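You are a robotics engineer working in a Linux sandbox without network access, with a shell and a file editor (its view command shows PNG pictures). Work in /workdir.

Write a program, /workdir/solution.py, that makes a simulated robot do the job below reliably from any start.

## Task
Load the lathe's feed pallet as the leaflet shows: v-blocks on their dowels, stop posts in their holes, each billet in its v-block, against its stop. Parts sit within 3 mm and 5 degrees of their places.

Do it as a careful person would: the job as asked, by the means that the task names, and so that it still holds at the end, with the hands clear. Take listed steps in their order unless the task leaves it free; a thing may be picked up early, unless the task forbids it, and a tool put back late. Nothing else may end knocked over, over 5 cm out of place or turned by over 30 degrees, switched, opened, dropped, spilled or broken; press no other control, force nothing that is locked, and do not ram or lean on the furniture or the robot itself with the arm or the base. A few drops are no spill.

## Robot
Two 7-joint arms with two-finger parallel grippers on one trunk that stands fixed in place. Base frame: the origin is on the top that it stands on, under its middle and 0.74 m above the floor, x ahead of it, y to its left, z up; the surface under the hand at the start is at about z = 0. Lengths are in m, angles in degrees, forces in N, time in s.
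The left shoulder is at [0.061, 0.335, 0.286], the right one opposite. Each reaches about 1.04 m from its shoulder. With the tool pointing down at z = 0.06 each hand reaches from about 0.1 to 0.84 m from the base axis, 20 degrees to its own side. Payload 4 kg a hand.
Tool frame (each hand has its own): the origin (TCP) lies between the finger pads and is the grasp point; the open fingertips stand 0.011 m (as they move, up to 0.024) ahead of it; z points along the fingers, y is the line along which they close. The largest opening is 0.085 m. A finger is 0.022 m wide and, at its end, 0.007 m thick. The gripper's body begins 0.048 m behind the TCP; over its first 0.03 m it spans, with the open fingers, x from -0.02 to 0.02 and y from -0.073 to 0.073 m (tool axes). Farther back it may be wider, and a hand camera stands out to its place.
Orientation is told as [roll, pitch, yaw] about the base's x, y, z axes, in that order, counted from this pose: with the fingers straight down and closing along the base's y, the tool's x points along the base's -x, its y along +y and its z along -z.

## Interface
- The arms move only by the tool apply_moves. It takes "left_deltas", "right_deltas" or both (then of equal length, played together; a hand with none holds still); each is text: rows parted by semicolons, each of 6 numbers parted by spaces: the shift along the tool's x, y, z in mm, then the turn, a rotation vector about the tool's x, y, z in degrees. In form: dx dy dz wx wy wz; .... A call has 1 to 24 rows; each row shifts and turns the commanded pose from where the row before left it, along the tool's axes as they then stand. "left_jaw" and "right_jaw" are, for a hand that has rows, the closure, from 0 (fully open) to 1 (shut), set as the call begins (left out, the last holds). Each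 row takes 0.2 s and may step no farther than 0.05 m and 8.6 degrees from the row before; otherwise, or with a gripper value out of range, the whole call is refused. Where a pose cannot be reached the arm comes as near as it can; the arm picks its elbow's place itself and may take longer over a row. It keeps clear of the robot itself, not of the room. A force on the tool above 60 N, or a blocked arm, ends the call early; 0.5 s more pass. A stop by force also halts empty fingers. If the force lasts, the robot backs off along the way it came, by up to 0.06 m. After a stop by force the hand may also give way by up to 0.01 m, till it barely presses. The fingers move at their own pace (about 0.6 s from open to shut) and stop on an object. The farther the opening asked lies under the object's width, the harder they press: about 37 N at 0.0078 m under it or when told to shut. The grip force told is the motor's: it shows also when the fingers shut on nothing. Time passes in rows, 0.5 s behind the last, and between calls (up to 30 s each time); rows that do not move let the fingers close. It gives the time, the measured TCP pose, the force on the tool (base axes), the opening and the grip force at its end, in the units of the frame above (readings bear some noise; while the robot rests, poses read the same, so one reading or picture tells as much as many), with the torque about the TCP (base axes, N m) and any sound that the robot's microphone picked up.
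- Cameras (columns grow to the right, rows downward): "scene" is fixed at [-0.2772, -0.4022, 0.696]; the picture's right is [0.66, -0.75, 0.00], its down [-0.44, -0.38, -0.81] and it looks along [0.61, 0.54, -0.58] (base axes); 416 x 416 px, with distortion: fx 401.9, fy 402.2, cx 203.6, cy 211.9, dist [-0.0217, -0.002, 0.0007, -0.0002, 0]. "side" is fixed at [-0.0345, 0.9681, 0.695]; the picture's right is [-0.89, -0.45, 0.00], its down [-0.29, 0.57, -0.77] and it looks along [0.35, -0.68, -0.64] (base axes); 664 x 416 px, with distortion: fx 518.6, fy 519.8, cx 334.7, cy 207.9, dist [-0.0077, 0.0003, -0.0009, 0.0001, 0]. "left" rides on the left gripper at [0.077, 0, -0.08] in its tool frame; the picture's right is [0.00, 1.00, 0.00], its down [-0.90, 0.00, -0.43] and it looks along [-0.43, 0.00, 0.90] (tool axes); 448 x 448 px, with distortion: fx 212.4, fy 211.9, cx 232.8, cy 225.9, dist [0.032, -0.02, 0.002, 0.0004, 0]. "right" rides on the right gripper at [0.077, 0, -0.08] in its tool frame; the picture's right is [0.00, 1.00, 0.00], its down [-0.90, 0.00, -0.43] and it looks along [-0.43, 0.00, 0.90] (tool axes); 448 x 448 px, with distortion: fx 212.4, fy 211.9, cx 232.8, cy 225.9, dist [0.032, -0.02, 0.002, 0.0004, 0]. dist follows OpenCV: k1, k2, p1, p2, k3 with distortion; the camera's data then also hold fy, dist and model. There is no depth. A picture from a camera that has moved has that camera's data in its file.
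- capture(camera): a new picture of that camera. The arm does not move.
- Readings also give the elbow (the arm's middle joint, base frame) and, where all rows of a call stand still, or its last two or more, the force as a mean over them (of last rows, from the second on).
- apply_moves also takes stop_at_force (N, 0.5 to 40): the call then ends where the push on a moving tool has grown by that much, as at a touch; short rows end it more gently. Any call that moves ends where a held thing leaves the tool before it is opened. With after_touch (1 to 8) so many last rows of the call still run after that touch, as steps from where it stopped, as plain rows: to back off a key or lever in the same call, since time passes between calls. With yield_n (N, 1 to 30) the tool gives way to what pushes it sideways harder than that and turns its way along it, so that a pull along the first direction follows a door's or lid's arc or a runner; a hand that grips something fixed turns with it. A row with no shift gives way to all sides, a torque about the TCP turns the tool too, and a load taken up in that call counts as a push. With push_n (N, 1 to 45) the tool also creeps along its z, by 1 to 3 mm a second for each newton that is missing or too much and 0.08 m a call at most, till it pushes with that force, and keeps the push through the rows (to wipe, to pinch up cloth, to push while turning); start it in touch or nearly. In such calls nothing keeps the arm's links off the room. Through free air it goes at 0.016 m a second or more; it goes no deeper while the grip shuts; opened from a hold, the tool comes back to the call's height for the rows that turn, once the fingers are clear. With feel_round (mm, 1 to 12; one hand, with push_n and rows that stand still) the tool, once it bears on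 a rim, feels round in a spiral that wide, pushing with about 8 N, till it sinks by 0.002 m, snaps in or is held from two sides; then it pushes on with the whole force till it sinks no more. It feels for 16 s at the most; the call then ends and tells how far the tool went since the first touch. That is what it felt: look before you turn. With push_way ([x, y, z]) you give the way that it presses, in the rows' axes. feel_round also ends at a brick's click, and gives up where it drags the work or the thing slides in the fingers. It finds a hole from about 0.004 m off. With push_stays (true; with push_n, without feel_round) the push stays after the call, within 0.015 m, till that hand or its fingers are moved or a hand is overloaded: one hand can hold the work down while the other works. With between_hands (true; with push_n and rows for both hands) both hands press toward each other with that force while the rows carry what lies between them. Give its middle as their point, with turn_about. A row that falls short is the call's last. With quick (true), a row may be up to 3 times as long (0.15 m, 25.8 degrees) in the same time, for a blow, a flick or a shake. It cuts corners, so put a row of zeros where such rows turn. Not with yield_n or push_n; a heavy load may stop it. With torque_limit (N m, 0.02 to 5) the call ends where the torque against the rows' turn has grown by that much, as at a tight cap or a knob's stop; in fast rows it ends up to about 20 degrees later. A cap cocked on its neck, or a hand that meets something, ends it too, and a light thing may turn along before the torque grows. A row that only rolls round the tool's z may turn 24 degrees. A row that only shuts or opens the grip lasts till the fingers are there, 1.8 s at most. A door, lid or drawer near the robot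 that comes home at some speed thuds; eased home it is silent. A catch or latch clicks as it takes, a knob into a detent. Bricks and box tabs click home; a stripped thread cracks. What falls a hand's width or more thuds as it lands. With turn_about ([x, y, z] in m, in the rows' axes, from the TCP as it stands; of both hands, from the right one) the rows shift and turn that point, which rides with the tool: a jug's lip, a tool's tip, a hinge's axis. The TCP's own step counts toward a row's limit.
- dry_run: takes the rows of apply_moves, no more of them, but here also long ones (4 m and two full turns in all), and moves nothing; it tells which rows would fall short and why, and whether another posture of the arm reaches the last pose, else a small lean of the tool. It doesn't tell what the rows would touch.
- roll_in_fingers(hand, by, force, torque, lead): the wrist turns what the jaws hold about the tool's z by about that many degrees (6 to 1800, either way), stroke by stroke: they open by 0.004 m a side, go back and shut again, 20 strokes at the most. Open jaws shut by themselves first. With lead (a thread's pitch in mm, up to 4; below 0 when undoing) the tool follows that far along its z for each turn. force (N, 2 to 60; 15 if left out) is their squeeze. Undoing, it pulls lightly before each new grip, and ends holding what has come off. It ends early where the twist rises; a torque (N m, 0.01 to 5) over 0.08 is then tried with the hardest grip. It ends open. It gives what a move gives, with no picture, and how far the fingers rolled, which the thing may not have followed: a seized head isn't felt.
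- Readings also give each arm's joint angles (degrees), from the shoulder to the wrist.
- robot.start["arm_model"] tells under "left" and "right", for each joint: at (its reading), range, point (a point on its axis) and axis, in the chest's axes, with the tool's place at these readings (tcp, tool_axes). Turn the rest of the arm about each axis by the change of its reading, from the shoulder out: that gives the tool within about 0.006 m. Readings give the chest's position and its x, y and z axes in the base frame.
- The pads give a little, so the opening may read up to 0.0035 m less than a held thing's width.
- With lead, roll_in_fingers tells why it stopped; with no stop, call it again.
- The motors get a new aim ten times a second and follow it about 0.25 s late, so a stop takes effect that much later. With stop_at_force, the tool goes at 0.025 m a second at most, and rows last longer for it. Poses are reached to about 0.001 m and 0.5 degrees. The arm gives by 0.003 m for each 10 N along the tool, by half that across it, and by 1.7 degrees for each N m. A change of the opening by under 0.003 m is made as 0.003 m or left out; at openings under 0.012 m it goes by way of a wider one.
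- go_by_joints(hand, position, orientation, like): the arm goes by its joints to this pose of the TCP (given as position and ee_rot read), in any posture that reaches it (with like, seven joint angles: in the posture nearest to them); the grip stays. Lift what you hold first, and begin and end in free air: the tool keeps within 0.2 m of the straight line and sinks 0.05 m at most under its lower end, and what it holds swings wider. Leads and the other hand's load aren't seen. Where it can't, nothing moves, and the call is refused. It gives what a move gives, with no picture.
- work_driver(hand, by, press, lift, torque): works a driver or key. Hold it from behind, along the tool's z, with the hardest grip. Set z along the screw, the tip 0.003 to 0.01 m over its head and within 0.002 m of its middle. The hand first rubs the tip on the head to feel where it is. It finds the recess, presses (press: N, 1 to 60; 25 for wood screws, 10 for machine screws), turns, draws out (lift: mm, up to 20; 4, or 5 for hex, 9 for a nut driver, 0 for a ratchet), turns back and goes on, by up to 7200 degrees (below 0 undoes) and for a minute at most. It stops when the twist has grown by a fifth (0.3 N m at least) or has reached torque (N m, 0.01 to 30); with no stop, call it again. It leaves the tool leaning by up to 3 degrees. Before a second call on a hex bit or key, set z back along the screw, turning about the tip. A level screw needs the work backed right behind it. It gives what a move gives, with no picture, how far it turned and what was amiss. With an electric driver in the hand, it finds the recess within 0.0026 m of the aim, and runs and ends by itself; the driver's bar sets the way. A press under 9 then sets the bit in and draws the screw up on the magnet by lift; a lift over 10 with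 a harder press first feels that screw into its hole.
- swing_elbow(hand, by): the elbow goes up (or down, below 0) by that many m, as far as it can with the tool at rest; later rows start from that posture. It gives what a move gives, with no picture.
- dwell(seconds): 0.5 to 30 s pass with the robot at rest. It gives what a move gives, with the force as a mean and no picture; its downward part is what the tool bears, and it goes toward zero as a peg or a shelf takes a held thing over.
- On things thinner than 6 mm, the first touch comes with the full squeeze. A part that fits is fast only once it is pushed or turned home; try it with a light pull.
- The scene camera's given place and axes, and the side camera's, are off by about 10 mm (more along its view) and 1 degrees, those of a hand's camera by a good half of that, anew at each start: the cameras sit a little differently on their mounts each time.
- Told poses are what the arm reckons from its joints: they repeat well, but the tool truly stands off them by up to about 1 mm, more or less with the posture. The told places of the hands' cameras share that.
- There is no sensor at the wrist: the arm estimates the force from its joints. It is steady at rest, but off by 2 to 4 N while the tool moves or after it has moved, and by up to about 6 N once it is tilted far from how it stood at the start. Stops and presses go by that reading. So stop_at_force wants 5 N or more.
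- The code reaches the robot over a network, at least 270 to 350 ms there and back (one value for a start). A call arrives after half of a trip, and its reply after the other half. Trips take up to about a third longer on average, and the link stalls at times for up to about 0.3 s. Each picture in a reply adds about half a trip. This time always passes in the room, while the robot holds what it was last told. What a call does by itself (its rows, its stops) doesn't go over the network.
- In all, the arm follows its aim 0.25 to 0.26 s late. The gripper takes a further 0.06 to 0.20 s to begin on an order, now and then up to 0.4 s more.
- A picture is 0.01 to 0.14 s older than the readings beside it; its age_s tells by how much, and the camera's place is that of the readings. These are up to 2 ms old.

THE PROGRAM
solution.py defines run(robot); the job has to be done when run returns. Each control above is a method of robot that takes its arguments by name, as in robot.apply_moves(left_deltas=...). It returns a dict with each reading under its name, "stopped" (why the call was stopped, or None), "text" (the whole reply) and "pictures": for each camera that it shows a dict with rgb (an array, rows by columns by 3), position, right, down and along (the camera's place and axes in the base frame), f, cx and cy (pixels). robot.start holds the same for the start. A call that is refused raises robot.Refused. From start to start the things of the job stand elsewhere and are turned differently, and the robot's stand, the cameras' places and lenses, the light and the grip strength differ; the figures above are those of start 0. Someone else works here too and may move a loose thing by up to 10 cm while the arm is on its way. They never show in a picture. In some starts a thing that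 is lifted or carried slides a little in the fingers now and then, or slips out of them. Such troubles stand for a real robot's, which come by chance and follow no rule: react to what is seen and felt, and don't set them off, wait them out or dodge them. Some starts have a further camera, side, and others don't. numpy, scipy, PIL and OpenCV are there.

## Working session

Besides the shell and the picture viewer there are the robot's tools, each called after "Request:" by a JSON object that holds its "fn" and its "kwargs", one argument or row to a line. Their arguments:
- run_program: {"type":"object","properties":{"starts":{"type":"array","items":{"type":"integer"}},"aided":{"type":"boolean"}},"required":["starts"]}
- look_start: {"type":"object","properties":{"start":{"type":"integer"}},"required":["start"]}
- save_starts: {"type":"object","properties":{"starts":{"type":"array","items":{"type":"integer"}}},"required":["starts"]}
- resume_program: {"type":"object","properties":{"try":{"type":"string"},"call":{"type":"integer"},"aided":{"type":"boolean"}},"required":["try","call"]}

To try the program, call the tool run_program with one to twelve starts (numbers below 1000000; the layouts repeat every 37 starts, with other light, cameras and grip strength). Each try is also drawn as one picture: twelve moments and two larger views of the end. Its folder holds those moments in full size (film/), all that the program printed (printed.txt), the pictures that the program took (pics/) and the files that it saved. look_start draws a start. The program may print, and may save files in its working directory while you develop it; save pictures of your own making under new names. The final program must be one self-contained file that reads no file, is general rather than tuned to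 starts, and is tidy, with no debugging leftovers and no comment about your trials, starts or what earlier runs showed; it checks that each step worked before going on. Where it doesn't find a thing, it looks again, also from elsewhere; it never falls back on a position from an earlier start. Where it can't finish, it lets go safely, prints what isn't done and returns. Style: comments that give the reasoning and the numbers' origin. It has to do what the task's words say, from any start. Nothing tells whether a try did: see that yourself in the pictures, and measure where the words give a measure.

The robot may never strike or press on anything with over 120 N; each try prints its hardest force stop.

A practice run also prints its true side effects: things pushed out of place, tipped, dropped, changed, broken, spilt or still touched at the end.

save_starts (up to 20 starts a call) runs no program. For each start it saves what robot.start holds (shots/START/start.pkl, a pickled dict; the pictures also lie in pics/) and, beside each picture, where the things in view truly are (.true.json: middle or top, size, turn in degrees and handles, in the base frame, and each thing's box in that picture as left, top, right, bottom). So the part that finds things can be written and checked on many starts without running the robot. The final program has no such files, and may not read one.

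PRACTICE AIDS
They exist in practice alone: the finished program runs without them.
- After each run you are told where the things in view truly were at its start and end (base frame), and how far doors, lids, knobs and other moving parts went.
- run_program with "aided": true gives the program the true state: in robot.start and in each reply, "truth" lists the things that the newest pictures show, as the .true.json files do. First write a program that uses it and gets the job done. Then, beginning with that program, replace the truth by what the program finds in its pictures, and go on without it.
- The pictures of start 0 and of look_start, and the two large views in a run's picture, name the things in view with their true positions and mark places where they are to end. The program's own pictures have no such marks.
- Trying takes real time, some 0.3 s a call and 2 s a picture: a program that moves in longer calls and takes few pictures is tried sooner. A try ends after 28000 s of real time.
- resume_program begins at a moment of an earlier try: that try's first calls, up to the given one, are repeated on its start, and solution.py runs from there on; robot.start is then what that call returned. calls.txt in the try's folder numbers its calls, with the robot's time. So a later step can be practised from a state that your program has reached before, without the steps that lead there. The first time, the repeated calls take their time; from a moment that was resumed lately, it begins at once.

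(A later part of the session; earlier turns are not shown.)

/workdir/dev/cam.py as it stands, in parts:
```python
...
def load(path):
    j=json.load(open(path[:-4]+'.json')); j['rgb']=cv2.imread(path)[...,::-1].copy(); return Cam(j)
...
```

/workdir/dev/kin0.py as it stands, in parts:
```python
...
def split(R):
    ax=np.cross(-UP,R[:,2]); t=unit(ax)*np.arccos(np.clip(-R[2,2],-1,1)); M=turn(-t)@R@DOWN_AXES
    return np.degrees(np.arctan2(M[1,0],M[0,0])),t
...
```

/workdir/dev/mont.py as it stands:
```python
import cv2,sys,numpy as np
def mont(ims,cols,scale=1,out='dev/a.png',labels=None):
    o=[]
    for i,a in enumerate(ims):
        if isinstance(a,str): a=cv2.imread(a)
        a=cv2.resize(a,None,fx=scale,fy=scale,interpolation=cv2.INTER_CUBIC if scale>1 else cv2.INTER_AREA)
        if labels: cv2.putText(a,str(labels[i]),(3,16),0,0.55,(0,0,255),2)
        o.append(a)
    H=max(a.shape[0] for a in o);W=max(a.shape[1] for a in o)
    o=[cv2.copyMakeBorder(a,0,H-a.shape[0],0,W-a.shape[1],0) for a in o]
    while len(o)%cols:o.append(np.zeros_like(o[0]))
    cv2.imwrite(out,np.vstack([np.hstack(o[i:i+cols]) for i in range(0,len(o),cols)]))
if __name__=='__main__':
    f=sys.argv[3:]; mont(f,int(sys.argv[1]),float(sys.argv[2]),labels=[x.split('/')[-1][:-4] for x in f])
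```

View /workdir/dev/a.png

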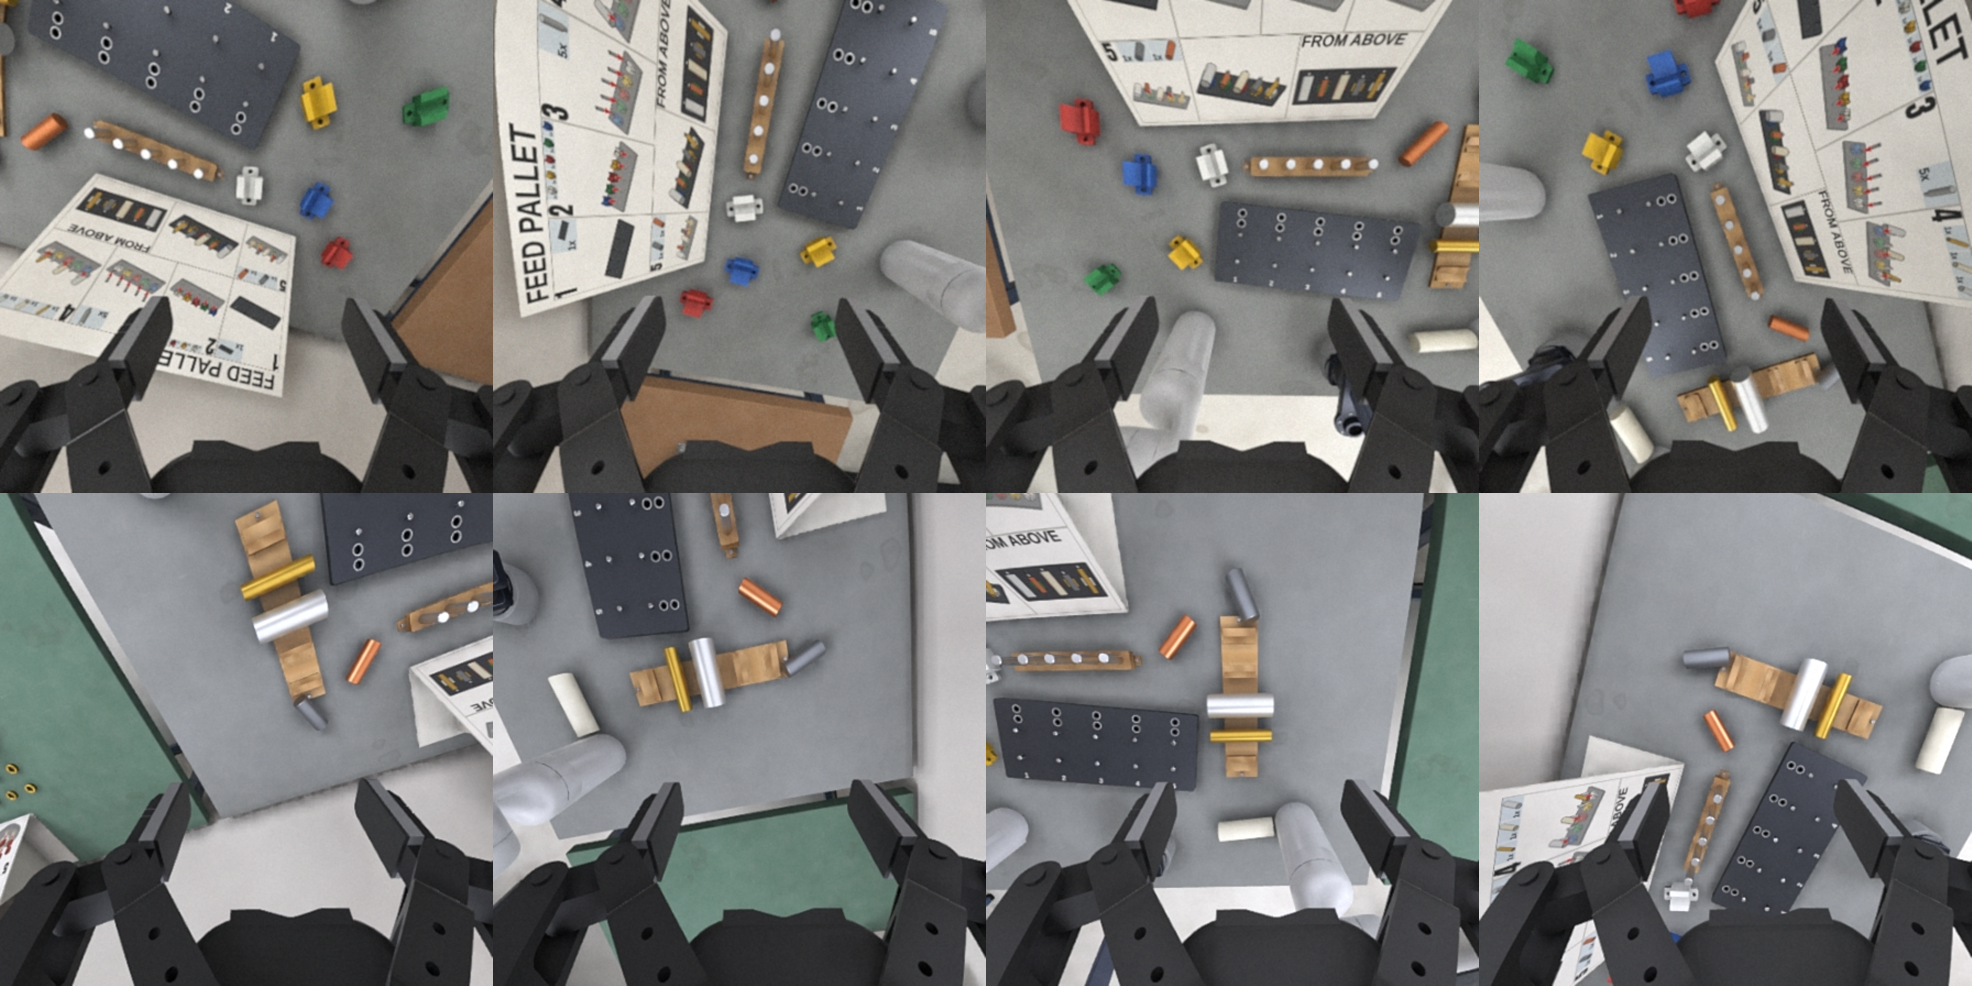

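Request:
{"fn": "run_program", "kwargs": {
  "starts": [0,7,13,17,23,24,26,28,29,30,32,35],
  "aided": true
}}

```text
start 0: the program ran to its end; ended at 91 s after 44 calls; force stops 0; side effects: none; picture: runs/008_start0/film.png
truly, at the start (base frame, m): pallet plate middle [0.226, 0.211, 0.015], turned -93.0 degrees; blue v-block middle [0.459, 0.548, 0.017], turned -5.0 degrees; stop post middle [0.465, 0.288, 0.038], turned -90.0 degrees; aluminium billet middle [0.38, -0.11, 0.034], turned -90.0 degrees; green v-block middle [0.382, 0.645, 0.013], turned -13.0 degrees; stop post middle [0.465, 0.244, 0.038], turned -90.0 degrees; copper billet middle [0.51, -0.001, 0.014], turned -122.0 degrees; red v-block middle [0.592, 0.589, 0.016], turned -19.0 degrees; stop post middle [0.465, 0.2, 0.038], turned -90.0 degrees; nylon billet middle [0.256, -0.11, 0.031], turned -90.0 degrees; yellow v-block middle [0.263, 0.466, 0.014], turned -79.0 degrees; stop post middle [0.465, 0.156, 0.038], turned -90.0 degrees; steel billet middle [0.47, -0.241, 0.016], turned 100.0 degrees; white v-block middle [0.455, 0.393, 0.012], turned 30.0 degrees; stop post middle [0.465, 0.112, 0.038], turned -90.0 degrees; brass billet middle [0.318, -0.11, 0.022], turned -90.0 degrees
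truly, at the end (base frame, m): pallet plate middle [0.226, 0.211, 0.015], turned -93.0 degrees; blue v-block middle [0.459, 0.548, 0.017], turned -5.0 degrees; stop post middle [0.465, 0.288, 0.038], turned -90.0 degrees; aluminium billet middle [0.38, -0.11, 0.034], turned -90.0 degrees; green v-block middle [0.382, 0.645, 0.013], turned -13.0 degrees; stop post middle [0.465, 0.244, 0.038], turned -90.0 degrees; copper billet middle [0.51, -0.001, 0.014], turned -122.0 degrees; red v-block middle [0.592, 0.589, 0.016], turned -19.0 degrees; stop post middle [0.465, 0.2, 0.038], turned -90.0 degrees; nylon billet middle [0.256, -0.11, 0.031], turned -90.0 degrees; yellow v-block middle [0.263, 0.466, 0.014], turned -79.0 degrees; stop post middle [0.465, 0.156, 0.038], turned -90.0 degrees; steel billet middle [0.47, -0.241, 0.016], turned 100.0 degrees; white v-block middle [0.455, 0.393, 0.012], turned 30.0 degrees; stop post middle [0.465, 0.112, 0.038], turned -90.0 degrees; brass billet middle [0.318, -0.11, 0.022], turned -90.0 degrees

start 7: the program ran to its end; ended at 95 s after 44 calls; force stops 0; side effects: none; picture: runs/008_start7/film.png
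truly, at the start (base frame, m): pallet plate middle [0.267, 0.181, 0.015], turned -111.0 degrees; blue v-block middle [0.468, 0.498, 0.017], turned -92.0 degrees; stop post middle [0.465, 0.288, 0.038], turned -90.0 degrees; aluminium billet middle [0.38, -0.11, 0.034], turned -90.0 degrees; green v-block middle [0.356, 0.466, 0.013], turned 172.0 degrees; stop post middle [0.465, 0.244, 0.038], turned -90.0 degrees; copper billet middle [0.442, -0.11, 0.024], turned -90.0 degrees; red v-block middle [0.541, 0.603, 0.016], turned -24.0 degrees; stop post middle [0.465, 0.2, 0.038], turned -90.0 degrees; nylon billet middle [0.159, -0.097, 0.02], turned -28.0 degrees; yellow v-block middle [0.213, 0.459, 0.014], turned -94.0 degrees; stop post middle [0.465, 0.156, 0.038], turned -90.0 degrees; steel billet middle [0.516, 0.022, 0.016], turned -48.0 degrees; white v-block middle [0.476, 0.382, 0.012], turned -143.0 degrees; stop post middle [0.465, 0.112, 0.038], turned -90.0 degrees; brass billet middle [0.318, -0.11, 0.022], turned -90.0 degrees
truly, at the end (base frame, m): pallet plate middle [0.267, 0.181, 0.015], turned -111.0 degrees; blue v-block middle [0.468, 0.498, 0.017], turned -92.0 degrees; stop post middle [0.465, 0.288, 0.038], turned -90.0 degrees; aluminium billet middle [0.38, -0.11, 0.034], turned -90.0 degrees; green v-block middle [0.356, 0.466, 0.013], turned 172.0 degrees; stop post middle [0.465, 0.244, 0.038], turned -90.0 degrees; copper billet middle [0.442, -0.11, 0.024], turned -90.0 degrees; red v-block middle [0.541, 0.603, 0.016], turned -24.0 degrees; stop post middle [0.465, 0.2, 0.038], turned -90.0 degrees; nylon billet middle [0.159, -0.097, 0.02], turned -28.0 degrees; yellow v-block middle [0.213, 0.459, 0.014], turned -94.0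 degrees; stop post middle [0.465, 0.156, 0.038], turned -90.0 degrees; steel billet middle [0.516, 0.022, 0.016], turned -48.0 degrees; white v-block middle [0.476, 0.382, 0.012], turned -143.0 degrees; stop post middle [0.465, 0.112, 0.038], turned -90.0 degrees; brass billet middle [0.318, -0.11, 0.022], turned -90.0 degrees

start 13: the program ran to its end; ended at 97 s after 44 calls; force stops 0; side effects: none; picture: runs/008_start13/film.png
truly, at the start (base frame, m): pallet plate middle [0.222, 0.216, 0.015], turned 95.0 degrees; blue v-block middle [0.448, 0.471, 0.017], turned -100.0 degrees; stop post middle [0.465, 0.288, 0.038], turned -90.0 degrees; aluminium billet middle [0.341, -0.098, 0.032], turned -100.0 degrees; green v-block middle [0.342, 0.693, 0.013], turned -106.0 degrees; stop post middle [0.465, 0.244, 0.038], turned -90.0 degrees; copper billet middle [0.512, -0.219, 0.014], turned -40.0 degrees; red v-block middle [0.511, 0.592, 0.016], turned -20.0 degrees; stop post middle [0.465, 0.2, 0.038], turned -90.0 degrees; nylon billet middle [0.208, -0.216, 0.02], turned -2.0 degrees; yellow v-block middle [0.31, 0.48, 0.014], turned -71.0 degrees; stop post middle [0.465, 0.156, 0.038], turned -90.0 degrees; steel billet middle [0.595, -0.103, 0.016], turned -48.0 degrees; white v-block middle [0.405, 0.384, 0.012], turned -83.0 degrees; stop post middle [0.465, 0.112, 0.038], turned -90.0 degrees; brass billet middle [0.289, -0.265, 0.013], turned 178.0 degrees
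truly, at the end (base frame, m): pallet plate middle [0.222, 0.216, 0.015], turned 95.0 degrees; blue v-block middle [0.448, 0.471, 0.017], turned -100.0 degrees; stop post middle [0.465, 0.288, 0.038], turned -90.0 degrees; aluminium billet middle [0.341, -0.098, 0.032], turned -100.0 degrees; green v-block middle [0.342, 0.693, 0.013], turned -106.0 degrees; stop post middle [0.465, 0.244, 0.038], turned -90.0 degrees; copper billet middle [0.512, -0.219, 0.014], turned -40.0 degrees; red v-block middle [0.511, 0.592, 0.016], turned -20.0 degrees; stop post middle [0.465, 0.2, 0.038], turned -90.0 degrees; nylon billet middle [0.208, -0.216, 0.02], turned -2.0 degrees; yellow v-block middle [0.31, 0.48, 0.014], turned -71.0 degrees; stop post middle [0.465, 0.156, 0.038], turned -90.0 degrees; steel billet middle [0.595, -0.103, 0.016], turned -48.0 degrees; white v-block middle [0.405, 0.384, 0.012], turned -83.0 degrees; stop post middle [0.465, 0.112, 0.038], turned -90.0 degrees; brass billet middle [0.289, -0.265, 0.013], turned 178.0 degrees

start 17: the program ran to its end; ended at 91 s after 44 calls; force stops 0; side effects: none; picture: runs/008_start17/film.png
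truly, at the start (base frame, m): pallet plate middle [0.264, 0.193, 0.015], turned -85.0 degrees; blue v-block middle [0.604, 0.528, 0.017], turned -155.0 degrees; stop post middle [0.465, 0.288, 0.038], turned -90.0 degrees; aluminium billet middle [0.38, -0.11, 0.034], turned -90.0 degrees; green v-block middle [0.223, 0.61, 0.013], turned 13.0 degrees; stop post middle [0.465, 0.244, 0.038], turned -90.0 degrees; copper billet middle [0.47, 0.013, 0.014], turned 103.0 degrees; red v-block middle [0.456, 0.609, 0.016], turned -126.0 degrees; stop post middle [0.465, 0.2, 0.038], turned -90.0 degrees; nylon billet middle [0.177, -0.149, 0.024], turned -156.0 degrees; yellow v-block middle [0.353, 0.459, 0.014], turned 129.0 degrees; stop post middle [0.465, 0.156, 0.038], turned -90.0 degrees; steel billet middle [0.591, -0.068, 0.016], turned 143.0 degrees; white v-block middle [0.46, 0.456, 0.012], turned 150.0 degrees; stop post middle [0.465, 0.112, 0.038], turned -90.0 degrees; brass billet middle [0.318, -0.11, 0.022], turned -90.0 degrees
truly, at the end (base frame, m): pallet plate middle [0.264, 0.193, 0.015], turned -85.0 degrees; blue v-block middle [0.604, 0.528, 0.017], turned -155.0 degrees; stop post middle [0.465, 0.288, 0.038], turned -90.0 degrees; aluminium billet middle [0.38, -0.11, 0.034], turned -90.0 degrees; green v-block middle [0.223, 0.61, 0.013], turned 13.0 degrees; stop post middle [0.465, 0.244, 0.038], turned -90.0 degrees; copper billet middle [0.47, 0.013, 0.014], turned 103.0 degrees; red v-block middle [0.456, 0.609, 0.016], turned -126.0 degrees; stop post middle [0.465, 0.2, 0.038], turned -90.0 degrees; nylon billet middle [0.177, -0.149, 0.024], turned -156.0 degrees; yellow v-block middle [0.353, 0.459, 0.014], turned 129.0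 degrees; stop post middle [0.465, 0.156, 0.038], turned -90.0 degrees; steel billet middle [0.591, -0.068, 0.016], turned 143.0 degrees; white v-block middle [0.46, 0.456, 0.012], turned 150.0 degrees; stop post middle [0.465, 0.112, 0.038], turned -90.0 degrees; brass billet middle [0.318, -0.11, 0.022], turned -90.0 degrees

start 23: the program ran to its end; ended at 94 s after 44 calls; force stops 0; side effects: none; picture: runs/008_start23/film.png
truly, at the start (base frame, m): pallet plate middle [0.265, 0.218, 0.015], turned -102.0 degrees; blue v-block middle [0.451, 0.511, 0.017], turned -122.0 degrees; stop post middle [0.465, 0.288, 0.038], turned -90.0 degrees; aluminium billet middle [0.38, -0.11, 0.034], turned -90.0 degrees; green v-block middle [0.161, 0.481, 0.013], turned 86.0 degrees; stop post middle [0.465, 0.244, 0.038], turned -90.0 degrees; copper billet middle [0.465, -0.13, 0.022], turned -89.0 degrees; red v-block middle [0.365, 0.661, 0.016], turned 17.0 degrees; stop post middle [0.465, 0.2, 0.038], turned -90.0 degrees; nylon billet middle [0.088, -0.062, 0.02], turned -110.0 degrees; yellow v-block middle [0.336, 0.497, 0.014], turned -82.0 degrees; stop post middle [0.465, 0.156, 0.038], turned -90.0 degrees; steel billet middle [0.604, -0.207, 0.016], turned 98.0 degrees; white v-block middle [0.457, 0.407, 0.012], turned 98.0 degrees; stop post middle [0.465, 0.112, 0.038], turned -90.0 degrees; brass billet middle [0.318, -0.11, 0.022], turned -90.0 degrees
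truly, at the end (base frame, m): pallet plate middle [0.265, 0.218, 0.015], turned -102.0 degrees; blue v-block middle [0.451, 0.511, 0.017], turned -122.0 degrees; stop post middle [0.465, 0.288, 0.038], turned -90.0 degrees; aluminium billet middle [0.38, -0.11, 0.034], turned -90.0 degrees; green v-block middle [0.161, 0.481, 0.013], turned 86.0 degrees; stop post middle [0.465, 0.244, 0.038], turned -90.0 degrees; copper billet middle [0.465, -0.13, 0.022], turned -89.0 degrees; red v-block middle [0.365, 0.661, 0.016], turned 17.0 degrees; stop post middle [0.465, 0.2, 0.038], turned -90.0 degrees; nylon billet middle [0.088, -0.062, 0.02], turned -110.0 degrees; yellow v-block middle [0.336, 0.497, 0.014], turned -82.0 degrees; stop post middle [0.465, 0.156, 0.038], turned -90.0 degrees; steel billet middle [0.604, -0.207, 0.016], turned 98.0 degrees; white v-block middle [0.457, 0.407, 0.012], turned 98.0 degrees; stop post middle [0.465, 0.112, 0.038], turned -90.0 degrees; brass billet middle [0.318, -0.11, 0.022], turned -90.0 degrees

start 24: the program ran to its end; ended at 106 s after 44 calls; force stops 0; side effects: none; picture: runs/008_start24/film.png
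truly, at the start (base frame, m): pallet plate middle [0.223, 0.166, 0.015], turned -86.0 degrees; blue v-block middle [0.477, 0.399, 0.017], turned -97.0 degrees; stop post middle [0.415, 0.238, 0.038], turned -90.0 degrees; aluminium billet middle [0.33, -0.16, 0.034], turned -90.0 degrees; green v-block middle [0.285, 0.541, 0.013], turned -1.0 degrees; stop post middle [0.415, 0.194, 0.038], turned -90.0 degrees; copper billet middle [0.392, -0.16, 0.024], turned -90.0 degrees; red v-block middle [0.439, 0.552, 0.016], turned 47.0 degrees; stop post middle [0.415, 0.15, 0.038], turned -90.0 degrees; nylon billet middle [0.126, -0.18, 0.02], turned 130.0 degrees; yellow v-block middle [0.143, 0.426, 0.014], turned 166.0 degrees; stop post middle [0.415, 0.106, 0.038], turned -90.0 degrees; steel billet middle [0.454, -0.206, 0.023], turned -92.0 degrees; white v-block middle [0.413, 0.313, 0.012], turned -161.0 degrees; stop post middle [0.415, 0.062, 0.038], turned -90.0 degrees; brass billet middle [0.247, -0.135, 0.021], turned 78.0 degrees
truly, at the end (base frame, m): pallet plate middle [0.223, 0.166, 0.015], turned -86.0 degrees; blue v-block middle [0.477, 0.399, 0.017], turned -97.0 degrees; stop post middle [0.415, 0.238, 0.038], turned -90.0 degrees; aluminium billet middle [0.33, -0.16, 0.034], turned -90.0 degrees; green v-block middle [0.285, 0.541, 0.013], turned -1.0 degrees; stop post middle [0.415, 0.194, 0.038], turned -90.0 degrees; copper billet middle [0.392, -0.16, 0.024], turned -90.0 degrees; red v-block middle [0.439, 0.552, 0.016], turned 47.0 degrees; stop post middle [0.415, 0.15, 0.038], turned -90.0 degrees; nylon billet middle [0.126, -0.18, 0.02], turned 130.0 degrees; yellow v-block middle [0.143, 0.426, 0.014], turned 166.0 degrees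; stop post middle [0.415, 0.106, 0.038], turned -90.0 degrees; steel billet middle [0.454, -0.206, 0.023], turned -92.0 degrees; white v-block middle [0.413, 0.313, 0.012], turned -161.0 degrees; stop post middle [0.415, 0.062, 0.038], turned -90.0 degrees; brass billet middle [0.247, -0.135, 0.021], turned 78.0 degrees

start 26: the program ran to its end; ended at 93 s after 44 calls; force stops 0; side effects: none; picture: runs/008_start26/film.png
truly, at the start (base frame, m): pallet plate middle [0.263, 0.1, 0.015], turned -90.0 degrees; blue v-block middle [0.423, 0.359, 0.017], turned -108.0 degrees; stop post middle [0.415, 0.188, 0.038], turned -90.0 degrees; aluminium billet middle [0.327, -0.306, 0.023], turned -1.0 degrees; green v-block middle [0.109, 0.426, 0.013], turned -170.0 degrees; stop post middle [0.415, 0.144, 0.038], turned -90.0 degrees; copper billet middle [0.392, -0.21, 0.024], turned -90.0 degrees; red v-block middle [0.305, 0.567, 0.016], turned -13.0 degrees; stop post middle [0.415, 0.1, 0.038], turned -90.0 degrees; nylon billet middle [0.173, -0.148, 0.02], turned 14.0 degrees; yellow v-block middle [0.252, 0.377, 0.014], turned -19.0 degrees; stop post middle [0.415, 0.056, 0.038], turned -90.0 degrees; steel billet middle [0.449, -0.051, 0.016], turned -168.0 degrees; white v-block middle [0.436, 0.262, 0.012], turned -128.0 degrees; stop post middle [0.415, 0.012, 0.038], turned -90.0 degrees; brass billet middle [0.268, -0.21, 0.022], turned -90.0 degrees
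truly, at the end (base frame, m): pallet plate middle [0.263, 0.1, 0.015], turned -90.0 degrees; blue v-block middle [0.423, 0.359, 0.017], turned -108.0 degrees; stop post middle [0.415, 0.188, 0.038], turned -90.0 degrees; aluminium billet middle [0.327, -0.306, 0.023], turned -1.0 degrees; green v-block middle [0.109, 0.426, 0.013], turned -170.0 degrees; stop post middle [0.415, 0.144, 0.038], turned -90.0 degrees; copper billet middle [0.392, -0.21, 0.024], turned -90.0 degrees; red v-block middle [0.305, 0.567, 0.016], turned -13.0 degrees; stop post middle [0.415, 0.1, 0.038], turned -90.0 degrees; nylon billet middle [0.173, -0.148, 0.02], turned 14.0 degrees; yellow v-block middle [0.252, 0.377, 0.014], turned -19.0 degrees; stop post middle [0.415, 0.056, 0.038], turned -90.0 degrees; steel billet middle [0.449, -0.051, 0.016], turned -168.0 degrees; white v-block middle [0.436, 0.262, 0.012], turned -128.0 degrees; stop post middle [0.415, 0.012, 0.038], turned -90.0 degrees; brass billet middle [0.268, -0.21, 0.022], turned -90.0 degrees

start 28: the program ran to its end; ended at 95 s after 44 calls; force stops 0; side effects: none; picture: runs/008_start28/film.png
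truly, at the start (base frame, m): pallet plate middle [0.264, 0.1, 0.015], turned 111.0 degrees; blue v-block middle [0.436, 0.406, 0.017], turned -76.0 degrees; stop post middle [0.465, 0.188, 0.038], turned -90.0 degrees; aluminium billet middle [0.38, -0.21, 0.034], turned -90.0 degrees; green v-block middle [0.358, 0.504, 0.013], turned -45.0 degrees; stop post middle [0.465, 0.144, 0.038], turned -90.0 degrees; copper billet middle [0.415, -0.325, 0.014], turned -163.0 degrees; red v-block middle [0.476, 0.521, 0.016], turned 126.0 degrees; stop post middle [0.465, 0.1, 0.038], turned -90.0 degrees; nylon billet middle [0.203, -0.253, 0.02], turned 146.0 degrees; yellow v-block middle [0.242, 0.38, 0.014], turned -79.0 degrees; stop post middle [0.465, 0.056, 0.038], turned -90.0 degrees; steel billet middle [0.529, -0.186, 0.026], turned -91.0 degrees; white v-block middle [0.471, 0.307, 0.012], turned -5.0 degrees; stop post middle [0.465, 0.012, 0.038], turned -90.0 degrees; brass billet middle [0.318, -0.21, 0.022], turned -90.0 degrees
truly, at the end (base frame, m): pallet plate middle [0.264, 0.1, 0.015], turned 111.0 degrees; blue v-block middle [0.436, 0.406, 0.017], turned -76.0 degrees; stop post middle [0.465, 0.188, 0.038], turned -90.0 degrees; aluminium billet middle [0.38, -0.21, 0.034], turned -90.0 degrees; green v-block middle [0.358, 0.504, 0.013], turned -45.0 degrees; stop post middle [0.465, 0.144, 0.038], turned -90.0 degrees; copper billet middle [0.415, -0.325, 0.014], turned -163.0 degrees; red v-block middle [0.476, 0.521, 0.016], turned 126.0 degrees; stop post middle [0.465, 0.1, 0.038], turned -90.0 degrees; nylon billet middle [0.203, -0.253, 0.02], turned 146.0 degrees; yellow v-block middle [0.242, 0.38, 0.014], turned -79.0 degrees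; stop post middle [0.465, 0.056, 0.038], turned -90.0 degrees; steel billet middle [0.529, -0.186, 0.026], turned -91.0 degrees; white v-block middle [0.471, 0.307, 0.012], turned -5.0 degrees; stop post middle [0.465, 0.012, 0.038], turned -90.0 degrees; brass billet middle [0.318, -0.21, 0.022], turned -90.0 degrees

start 29: the program ran to its end; ended at 90 s after 44 calls; force stops 0; side effects: none; picture: runs/008_start29/film.png
truly, at the start (base frame, m): pallet plate middle [0.295, 0.189, 0.015], turned -91.0 degrees; blue v-block middle [0.457, 0.466, 0.017], turned 8.0 degrees; stop post middle [0.465, 0.288, 0.038], turned -90.0 degrees; aluminium billet middle [0.38, -0.11, 0.034], turned -90.0 degrees; green v-block middle [0.39, 0.589, 0.013], turned -74.0 degrees; stop post middle [0.465, 0.244, 0.038], turned -90.0 degrees; copper billet middle [0.442, -0.11, 0.024], turned -90.0 degrees; red v-block middle [0.602, 0.55, 0.016], turned 43.0 degrees; stop post middle [0.465, 0.2, 0.038], turned -90.0 degrees; nylon billet middle [0.19, -0.14, 0.02], turned -41.0 degrees; yellow v-block middle [0.258, 0.461, 0.014], turned -147.0 degrees; stop post middle [0.465, 0.156, 0.038], turned -90.0 degrees; steel billet middle [0.565, -0.1, 0.021], turned -27.0 degrees; white v-block middle [0.446, 0.368, 0.012], turned 52.0 degrees; stop post middle [0.465, 0.112, 0.038], turned -90.0 degrees; brass billet middle [0.318, -0.11, 0.022], turned -90.0 degrees
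truly, at the end (base frame, m): pallet plate middle [0.295, 0.189, 0.015], turned -91.0 degrees; blue v-block middle [0.457, 0.466, 0.017], turned 8.0 degrees; stop post middle [0.465, 0.288, 0.038], turned -90.0 degrees; aluminium billet middle [0.38, -0.11, 0.034], turned -90.0 degrees; green v-block middle [0.39, 0.589, 0.013], turned -74.0 degrees; stop post middle [0.465, 0.244, 0.038], turned -90.0 degrees; copper billet middle [0.442, -0.11, 0.024], turned -90.0 degrees; red v-block middle [0.602, 0.55, 0.016], turned 43.0 degrees; stop post middle [0.465, 0.2, 0.038], turned -90.0 degrees; nylon billet middle [0.19, -0.14, 0.02], turned -41.0 degrees; yellow v-block middle [0.258, 0.461, 0.014], turned -147.0 degrees; stop post middle [0.465, 0.156, 0.038], turned -90.0 degrees; steel billet middle [0.565, -0.1, 0.021], turned -27.0 degrees; white v-block middle [0.446, 0.368, 0.012], turned 52.0 degrees; stop post middle [0.465, 0.112, 0.038], turned -90.0 degrees; brass billet middle [0.318, -0.11, 0.022], turned -90.0 degrees

start 30: the program ran to its end; ended at 94 s after 44 calls; force stops 0; side effects: none; picture: runs/008_start30/film.png
truly, at the start (base frame, m): pallet plate middle [0.246, 0.2, 0.015], turned 92.0 degrees; blue v-block middle [0.597, 0.458, 0.017], turned -21.0 degrees; stop post middle [0.465, 0.288, 0.038], turned -90.0 degrees; aluminium billet middle [0.411, -0.192, 0.023], turned 19.0 degrees; green v-block middle [0.329, 0.697, 0.013], turned 172.0 degrees; stop post middle [0.465, 0.244, 0.038], turned -90.0 degrees; copper billet middle [0.474, -0.034, 0.014], turned 63.0 degrees; red v-block middle [0.438, 0.646, 0.016], turned -165.0 degrees; stop post middle [0.465, 0.2, 0.038], turned -90.0 degrees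; nylon billet middle [0.256, -0.092, 0.031], turned -91.0 degrees; yellow v-block middle [0.273, 0.495, 0.014], turned -52.0 degrees; stop post middle [0.465, 0.156, 0.038], turned -90.0 degrees; steel billet middle [0.622, -0.138, 0.016], turned -61.0 degrees; white v-block middle [0.501, 0.371, 0.012], turned 135.0 degrees; stop post middle [0.465, 0.112, 0.038], turned -90.0 degrees; brass billet middle [0.318, -0.11, 0.022], turned -90.0 degrees
truly, at the end (base frame, m): pallet plate middle [0.246, 0.2, 0.015], turned 92.0 degrees; blue v-block middle [0.597, 0.458, 0.017], turned -21.0 degrees; stop post middle [0.465, 0.288, 0.038], turned -90.0 degrees; aluminium billet middle [0.411, -0.192, 0.023], turned 19.0 degrees; green v-block middle [0.329, 0.697, 0.013], turned 172.0 degrees; stop post middle [0.465, 0.244, 0.038], turned -90.0 degrees; copper billet middle [0.474, -0.034, 0.014], turned 63.0 degrees; red v-block middle [0.438, 0.646, 0.016], turned -165.0 degrees; stop post middle [0.465, 0.2, 0.038], turned -90.0 degrees; nylon billet middle [0.256, -0.092, 0.031], turned -91.0 degrees; yellow v-block middle [0.273, 0.495, 0.014], turned -52.0 degrees; stop post middle [0.465, 0.156, 0.038], turned -90.0 degrees; steel billet middle [0.622, -0.138, 0.016], turned -61.0 degrees; white v-block middle [0.501, 0.371, 0.012], turned 135.0 degrees; stop post middle [0.465, 0.112, 0.038], turned -90.0 degrees; brass billet middle [0.318, -0.11, 0.022], turned -90.0 degrees

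start 32: the program ran to its end; ended at 103 s after 44 calls; force stops 0; side effects: none; picture: runs/008_start32/film.png
truly, at the start (base frame, m): pallet plate middle [0.313, 0.1, 0.015], turned -90.0 degrees; blue v-block middle [0.484, 0.383, 0.017], turned -97.0 degrees; stop post middle [0.465, 0.188, 0.038], turned -90.0 degrees; aluminium billet middle [0.38, -0.21, 0.034], turned -90.0 degrees; green v-block middle [0.382, 0.36, 0.013], turned -173.0 degrees; stop post middle [0.465, 0.144, 0.038], turned -90.0 degrees; copper billet middle [0.462, -0.121, 0.014], turned 50.0 degrees; red v-block middle [0.46, 0.499, 0.016], turned -19.0 degrees; stop post middle [0.465, 0.1, 0.038], turned -90.0 degrees; nylon billet middle [0.184, -0.167, 0.02], turned 34.0 degrees; yellow v-block middle [0.155, 0.262, 0.014], turned 176.0 degrees; stop post middle [0.465, 0.056, 0.038], turned -90.0 degrees; steel billet middle [0.555, -0.291, 0.016], turned -163.0 degrees; white v-block middle [0.522, 0.263, 0.012], turned 180.0 degrees; stop post middle [0.465, 0.012, 0.038], turned -90.0 degrees; brass billet middle [0.318, -0.232, 0.022], turned -90.0 degrees
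truly, at the end (base frame, m): pallet plate middle [0.313, 0.1, 0.015], turned -90.0 degrees; blue v-block middle [0.484, 0.383, 0.017], turned -97.0 degrees; stop post middle [0.465, 0.188, 0.038], turned -90.0 degrees; aluminium billet middle [0.38, -0.21, 0.034], turned -90.0 degrees; green v-block middle [0.382, 0.36, 0.013], turned -173.0 degrees; stop post middle [0.465, 0.144, 0.038], turned -90.0 degrees; copper billet middle [0.462, -0.121, 0.014], turned 50.0 degrees; red v-block middle [0.46, 0.499, 0.016], turned -19.0 degrees; stop post middle [0.465, 0.1, 0.038], turned -90.0 degrees; nylon billet middle [0.184, -0.167, 0.02], turned 34.0 degrees; yellow v-block middle [0.155, 0.262, 0.014], turned 176.0 degrees; stop post middle [0.465, 0.056, 0.038], turned -90.0 degrees; steel billet middle [0.555, -0.291, 0.016], turned -163.0 degrees; white v-block middle [0.522, 0.263, 0.012], turned 180.0 degrees; stop post middle [0.465, 0.012, 0.038], turned -90.0 degrees; brass billet middle [0.318, -0.232, 0.022], turned -90.0 degrees

start 35: the program ran to its end; ended at 93 s after 44 calls; force stops 0; side effects: none; picture: runs/008_start35/film.png
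truly, at the start (base frame, m): pallet plate middle [0.307, 0.213, 0.015], turned -97.0 degrees; blue v-block middle [0.517, 0.489, 0.017], turned -83.0 degrees; stop post middle [0.465, 0.288, 0.038], turned -90.0 degrees; aluminium billet middle [0.38, -0.11, 0.034], turned -90.0 degrees; green v-block middle [0.417, 0.637, 0.013], turned 8.0 degrees; stop post middle [0.465, 0.244, 0.038], turned -90.0 degrees; copper billet middle [0.442, -0.147, 0.023], turned -88.0 degrees; red v-block middle [0.534, 0.601, 0.016], turned -10.0 degrees; stop post middle [0.465, 0.2, 0.038], turned -90.0 degrees; nylon billet middle [0.179, -0.159, 0.02], turned -50.0 degrees; yellow v-block middle [0.218, 0.502, 0.014], turned -56.0 degrees; stop post middle [0.465, 0.156, 0.038], turned -90.0 degrees; steel billet middle [0.463, 0.001, 0.016], turned 118.0 degrees; white v-block middle [0.389, 0.508, 0.012], turned -106.0 degrees; stop post middle [0.465, 0.112, 0.038], turned -90.0 degrees; brass billet middle [0.297, -0.192, 0.017], turned -76.0 degrees
truly, at the end (base frame, m): pallet plate middle [0.307, 0.213, 0.015], turned -97.0 degrees; blue v-block middle [0.517, 0.489, 0.017], turned -83.0 degrees; stop post middle [0.465, 0.288, 0.038], turned -90.0 degrees; aluminium billet middle [0.38, -0.11, 0.034], turned -90.0 degrees; green v-block middle [0.417, 0.637, 0.013], turned 8.0 degrees; stop post middle [0.465, 0.244, 0.038], turned -90.0 degrees; copper billet middle [0.442, -0.147, 0.023], turned -88.0 degrees; red v-block middle [0.534, 0.601, 0.016], turned -10.0 degrees; stop post middle [0.465, 0.2, 0.038], turned -90.0 degrees; nylon billet middle [0.179, -0.159, 0.02], turned -50.0 degrees; yellow v-block middle [0.218, 0.502, 0.014], turned -56.0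 degrees; stop post middle [0.465, 0.156, 0.038], turned -90.0 degrees; steel billet middle [0.463, 0.001, 0.016], turned 118.0 degrees; white v-block middle [0.389, 0.508, 0.012], turned -106.0 degrees; stop post middle [0.465, 0.112, 0.038], turned -90.0 degrees; brass billet middle [0.297, -0.192, 0.017], turned -76.0 degrees
```

```bash
cd /workdir; python3 - <<'E'
import sys; sys.path.insert(0,'dev')
from cam import *
from mont import mont
ims=[];lab=[]
for f in sorted(glob.glob('runs/00[78]*/shots.pkl')):
    S=pickle.load(open(f,'rb')); s=[s for s in S if s[0]=='survey' and s[1]=='right'][2]
    ims.append(s[2]['rgb'][:300,:,::-1]); lab.append(f.split('/')[1][9:])
mont(ims,4,1.05,labels=lab)
E
```

```text
(no output)
```

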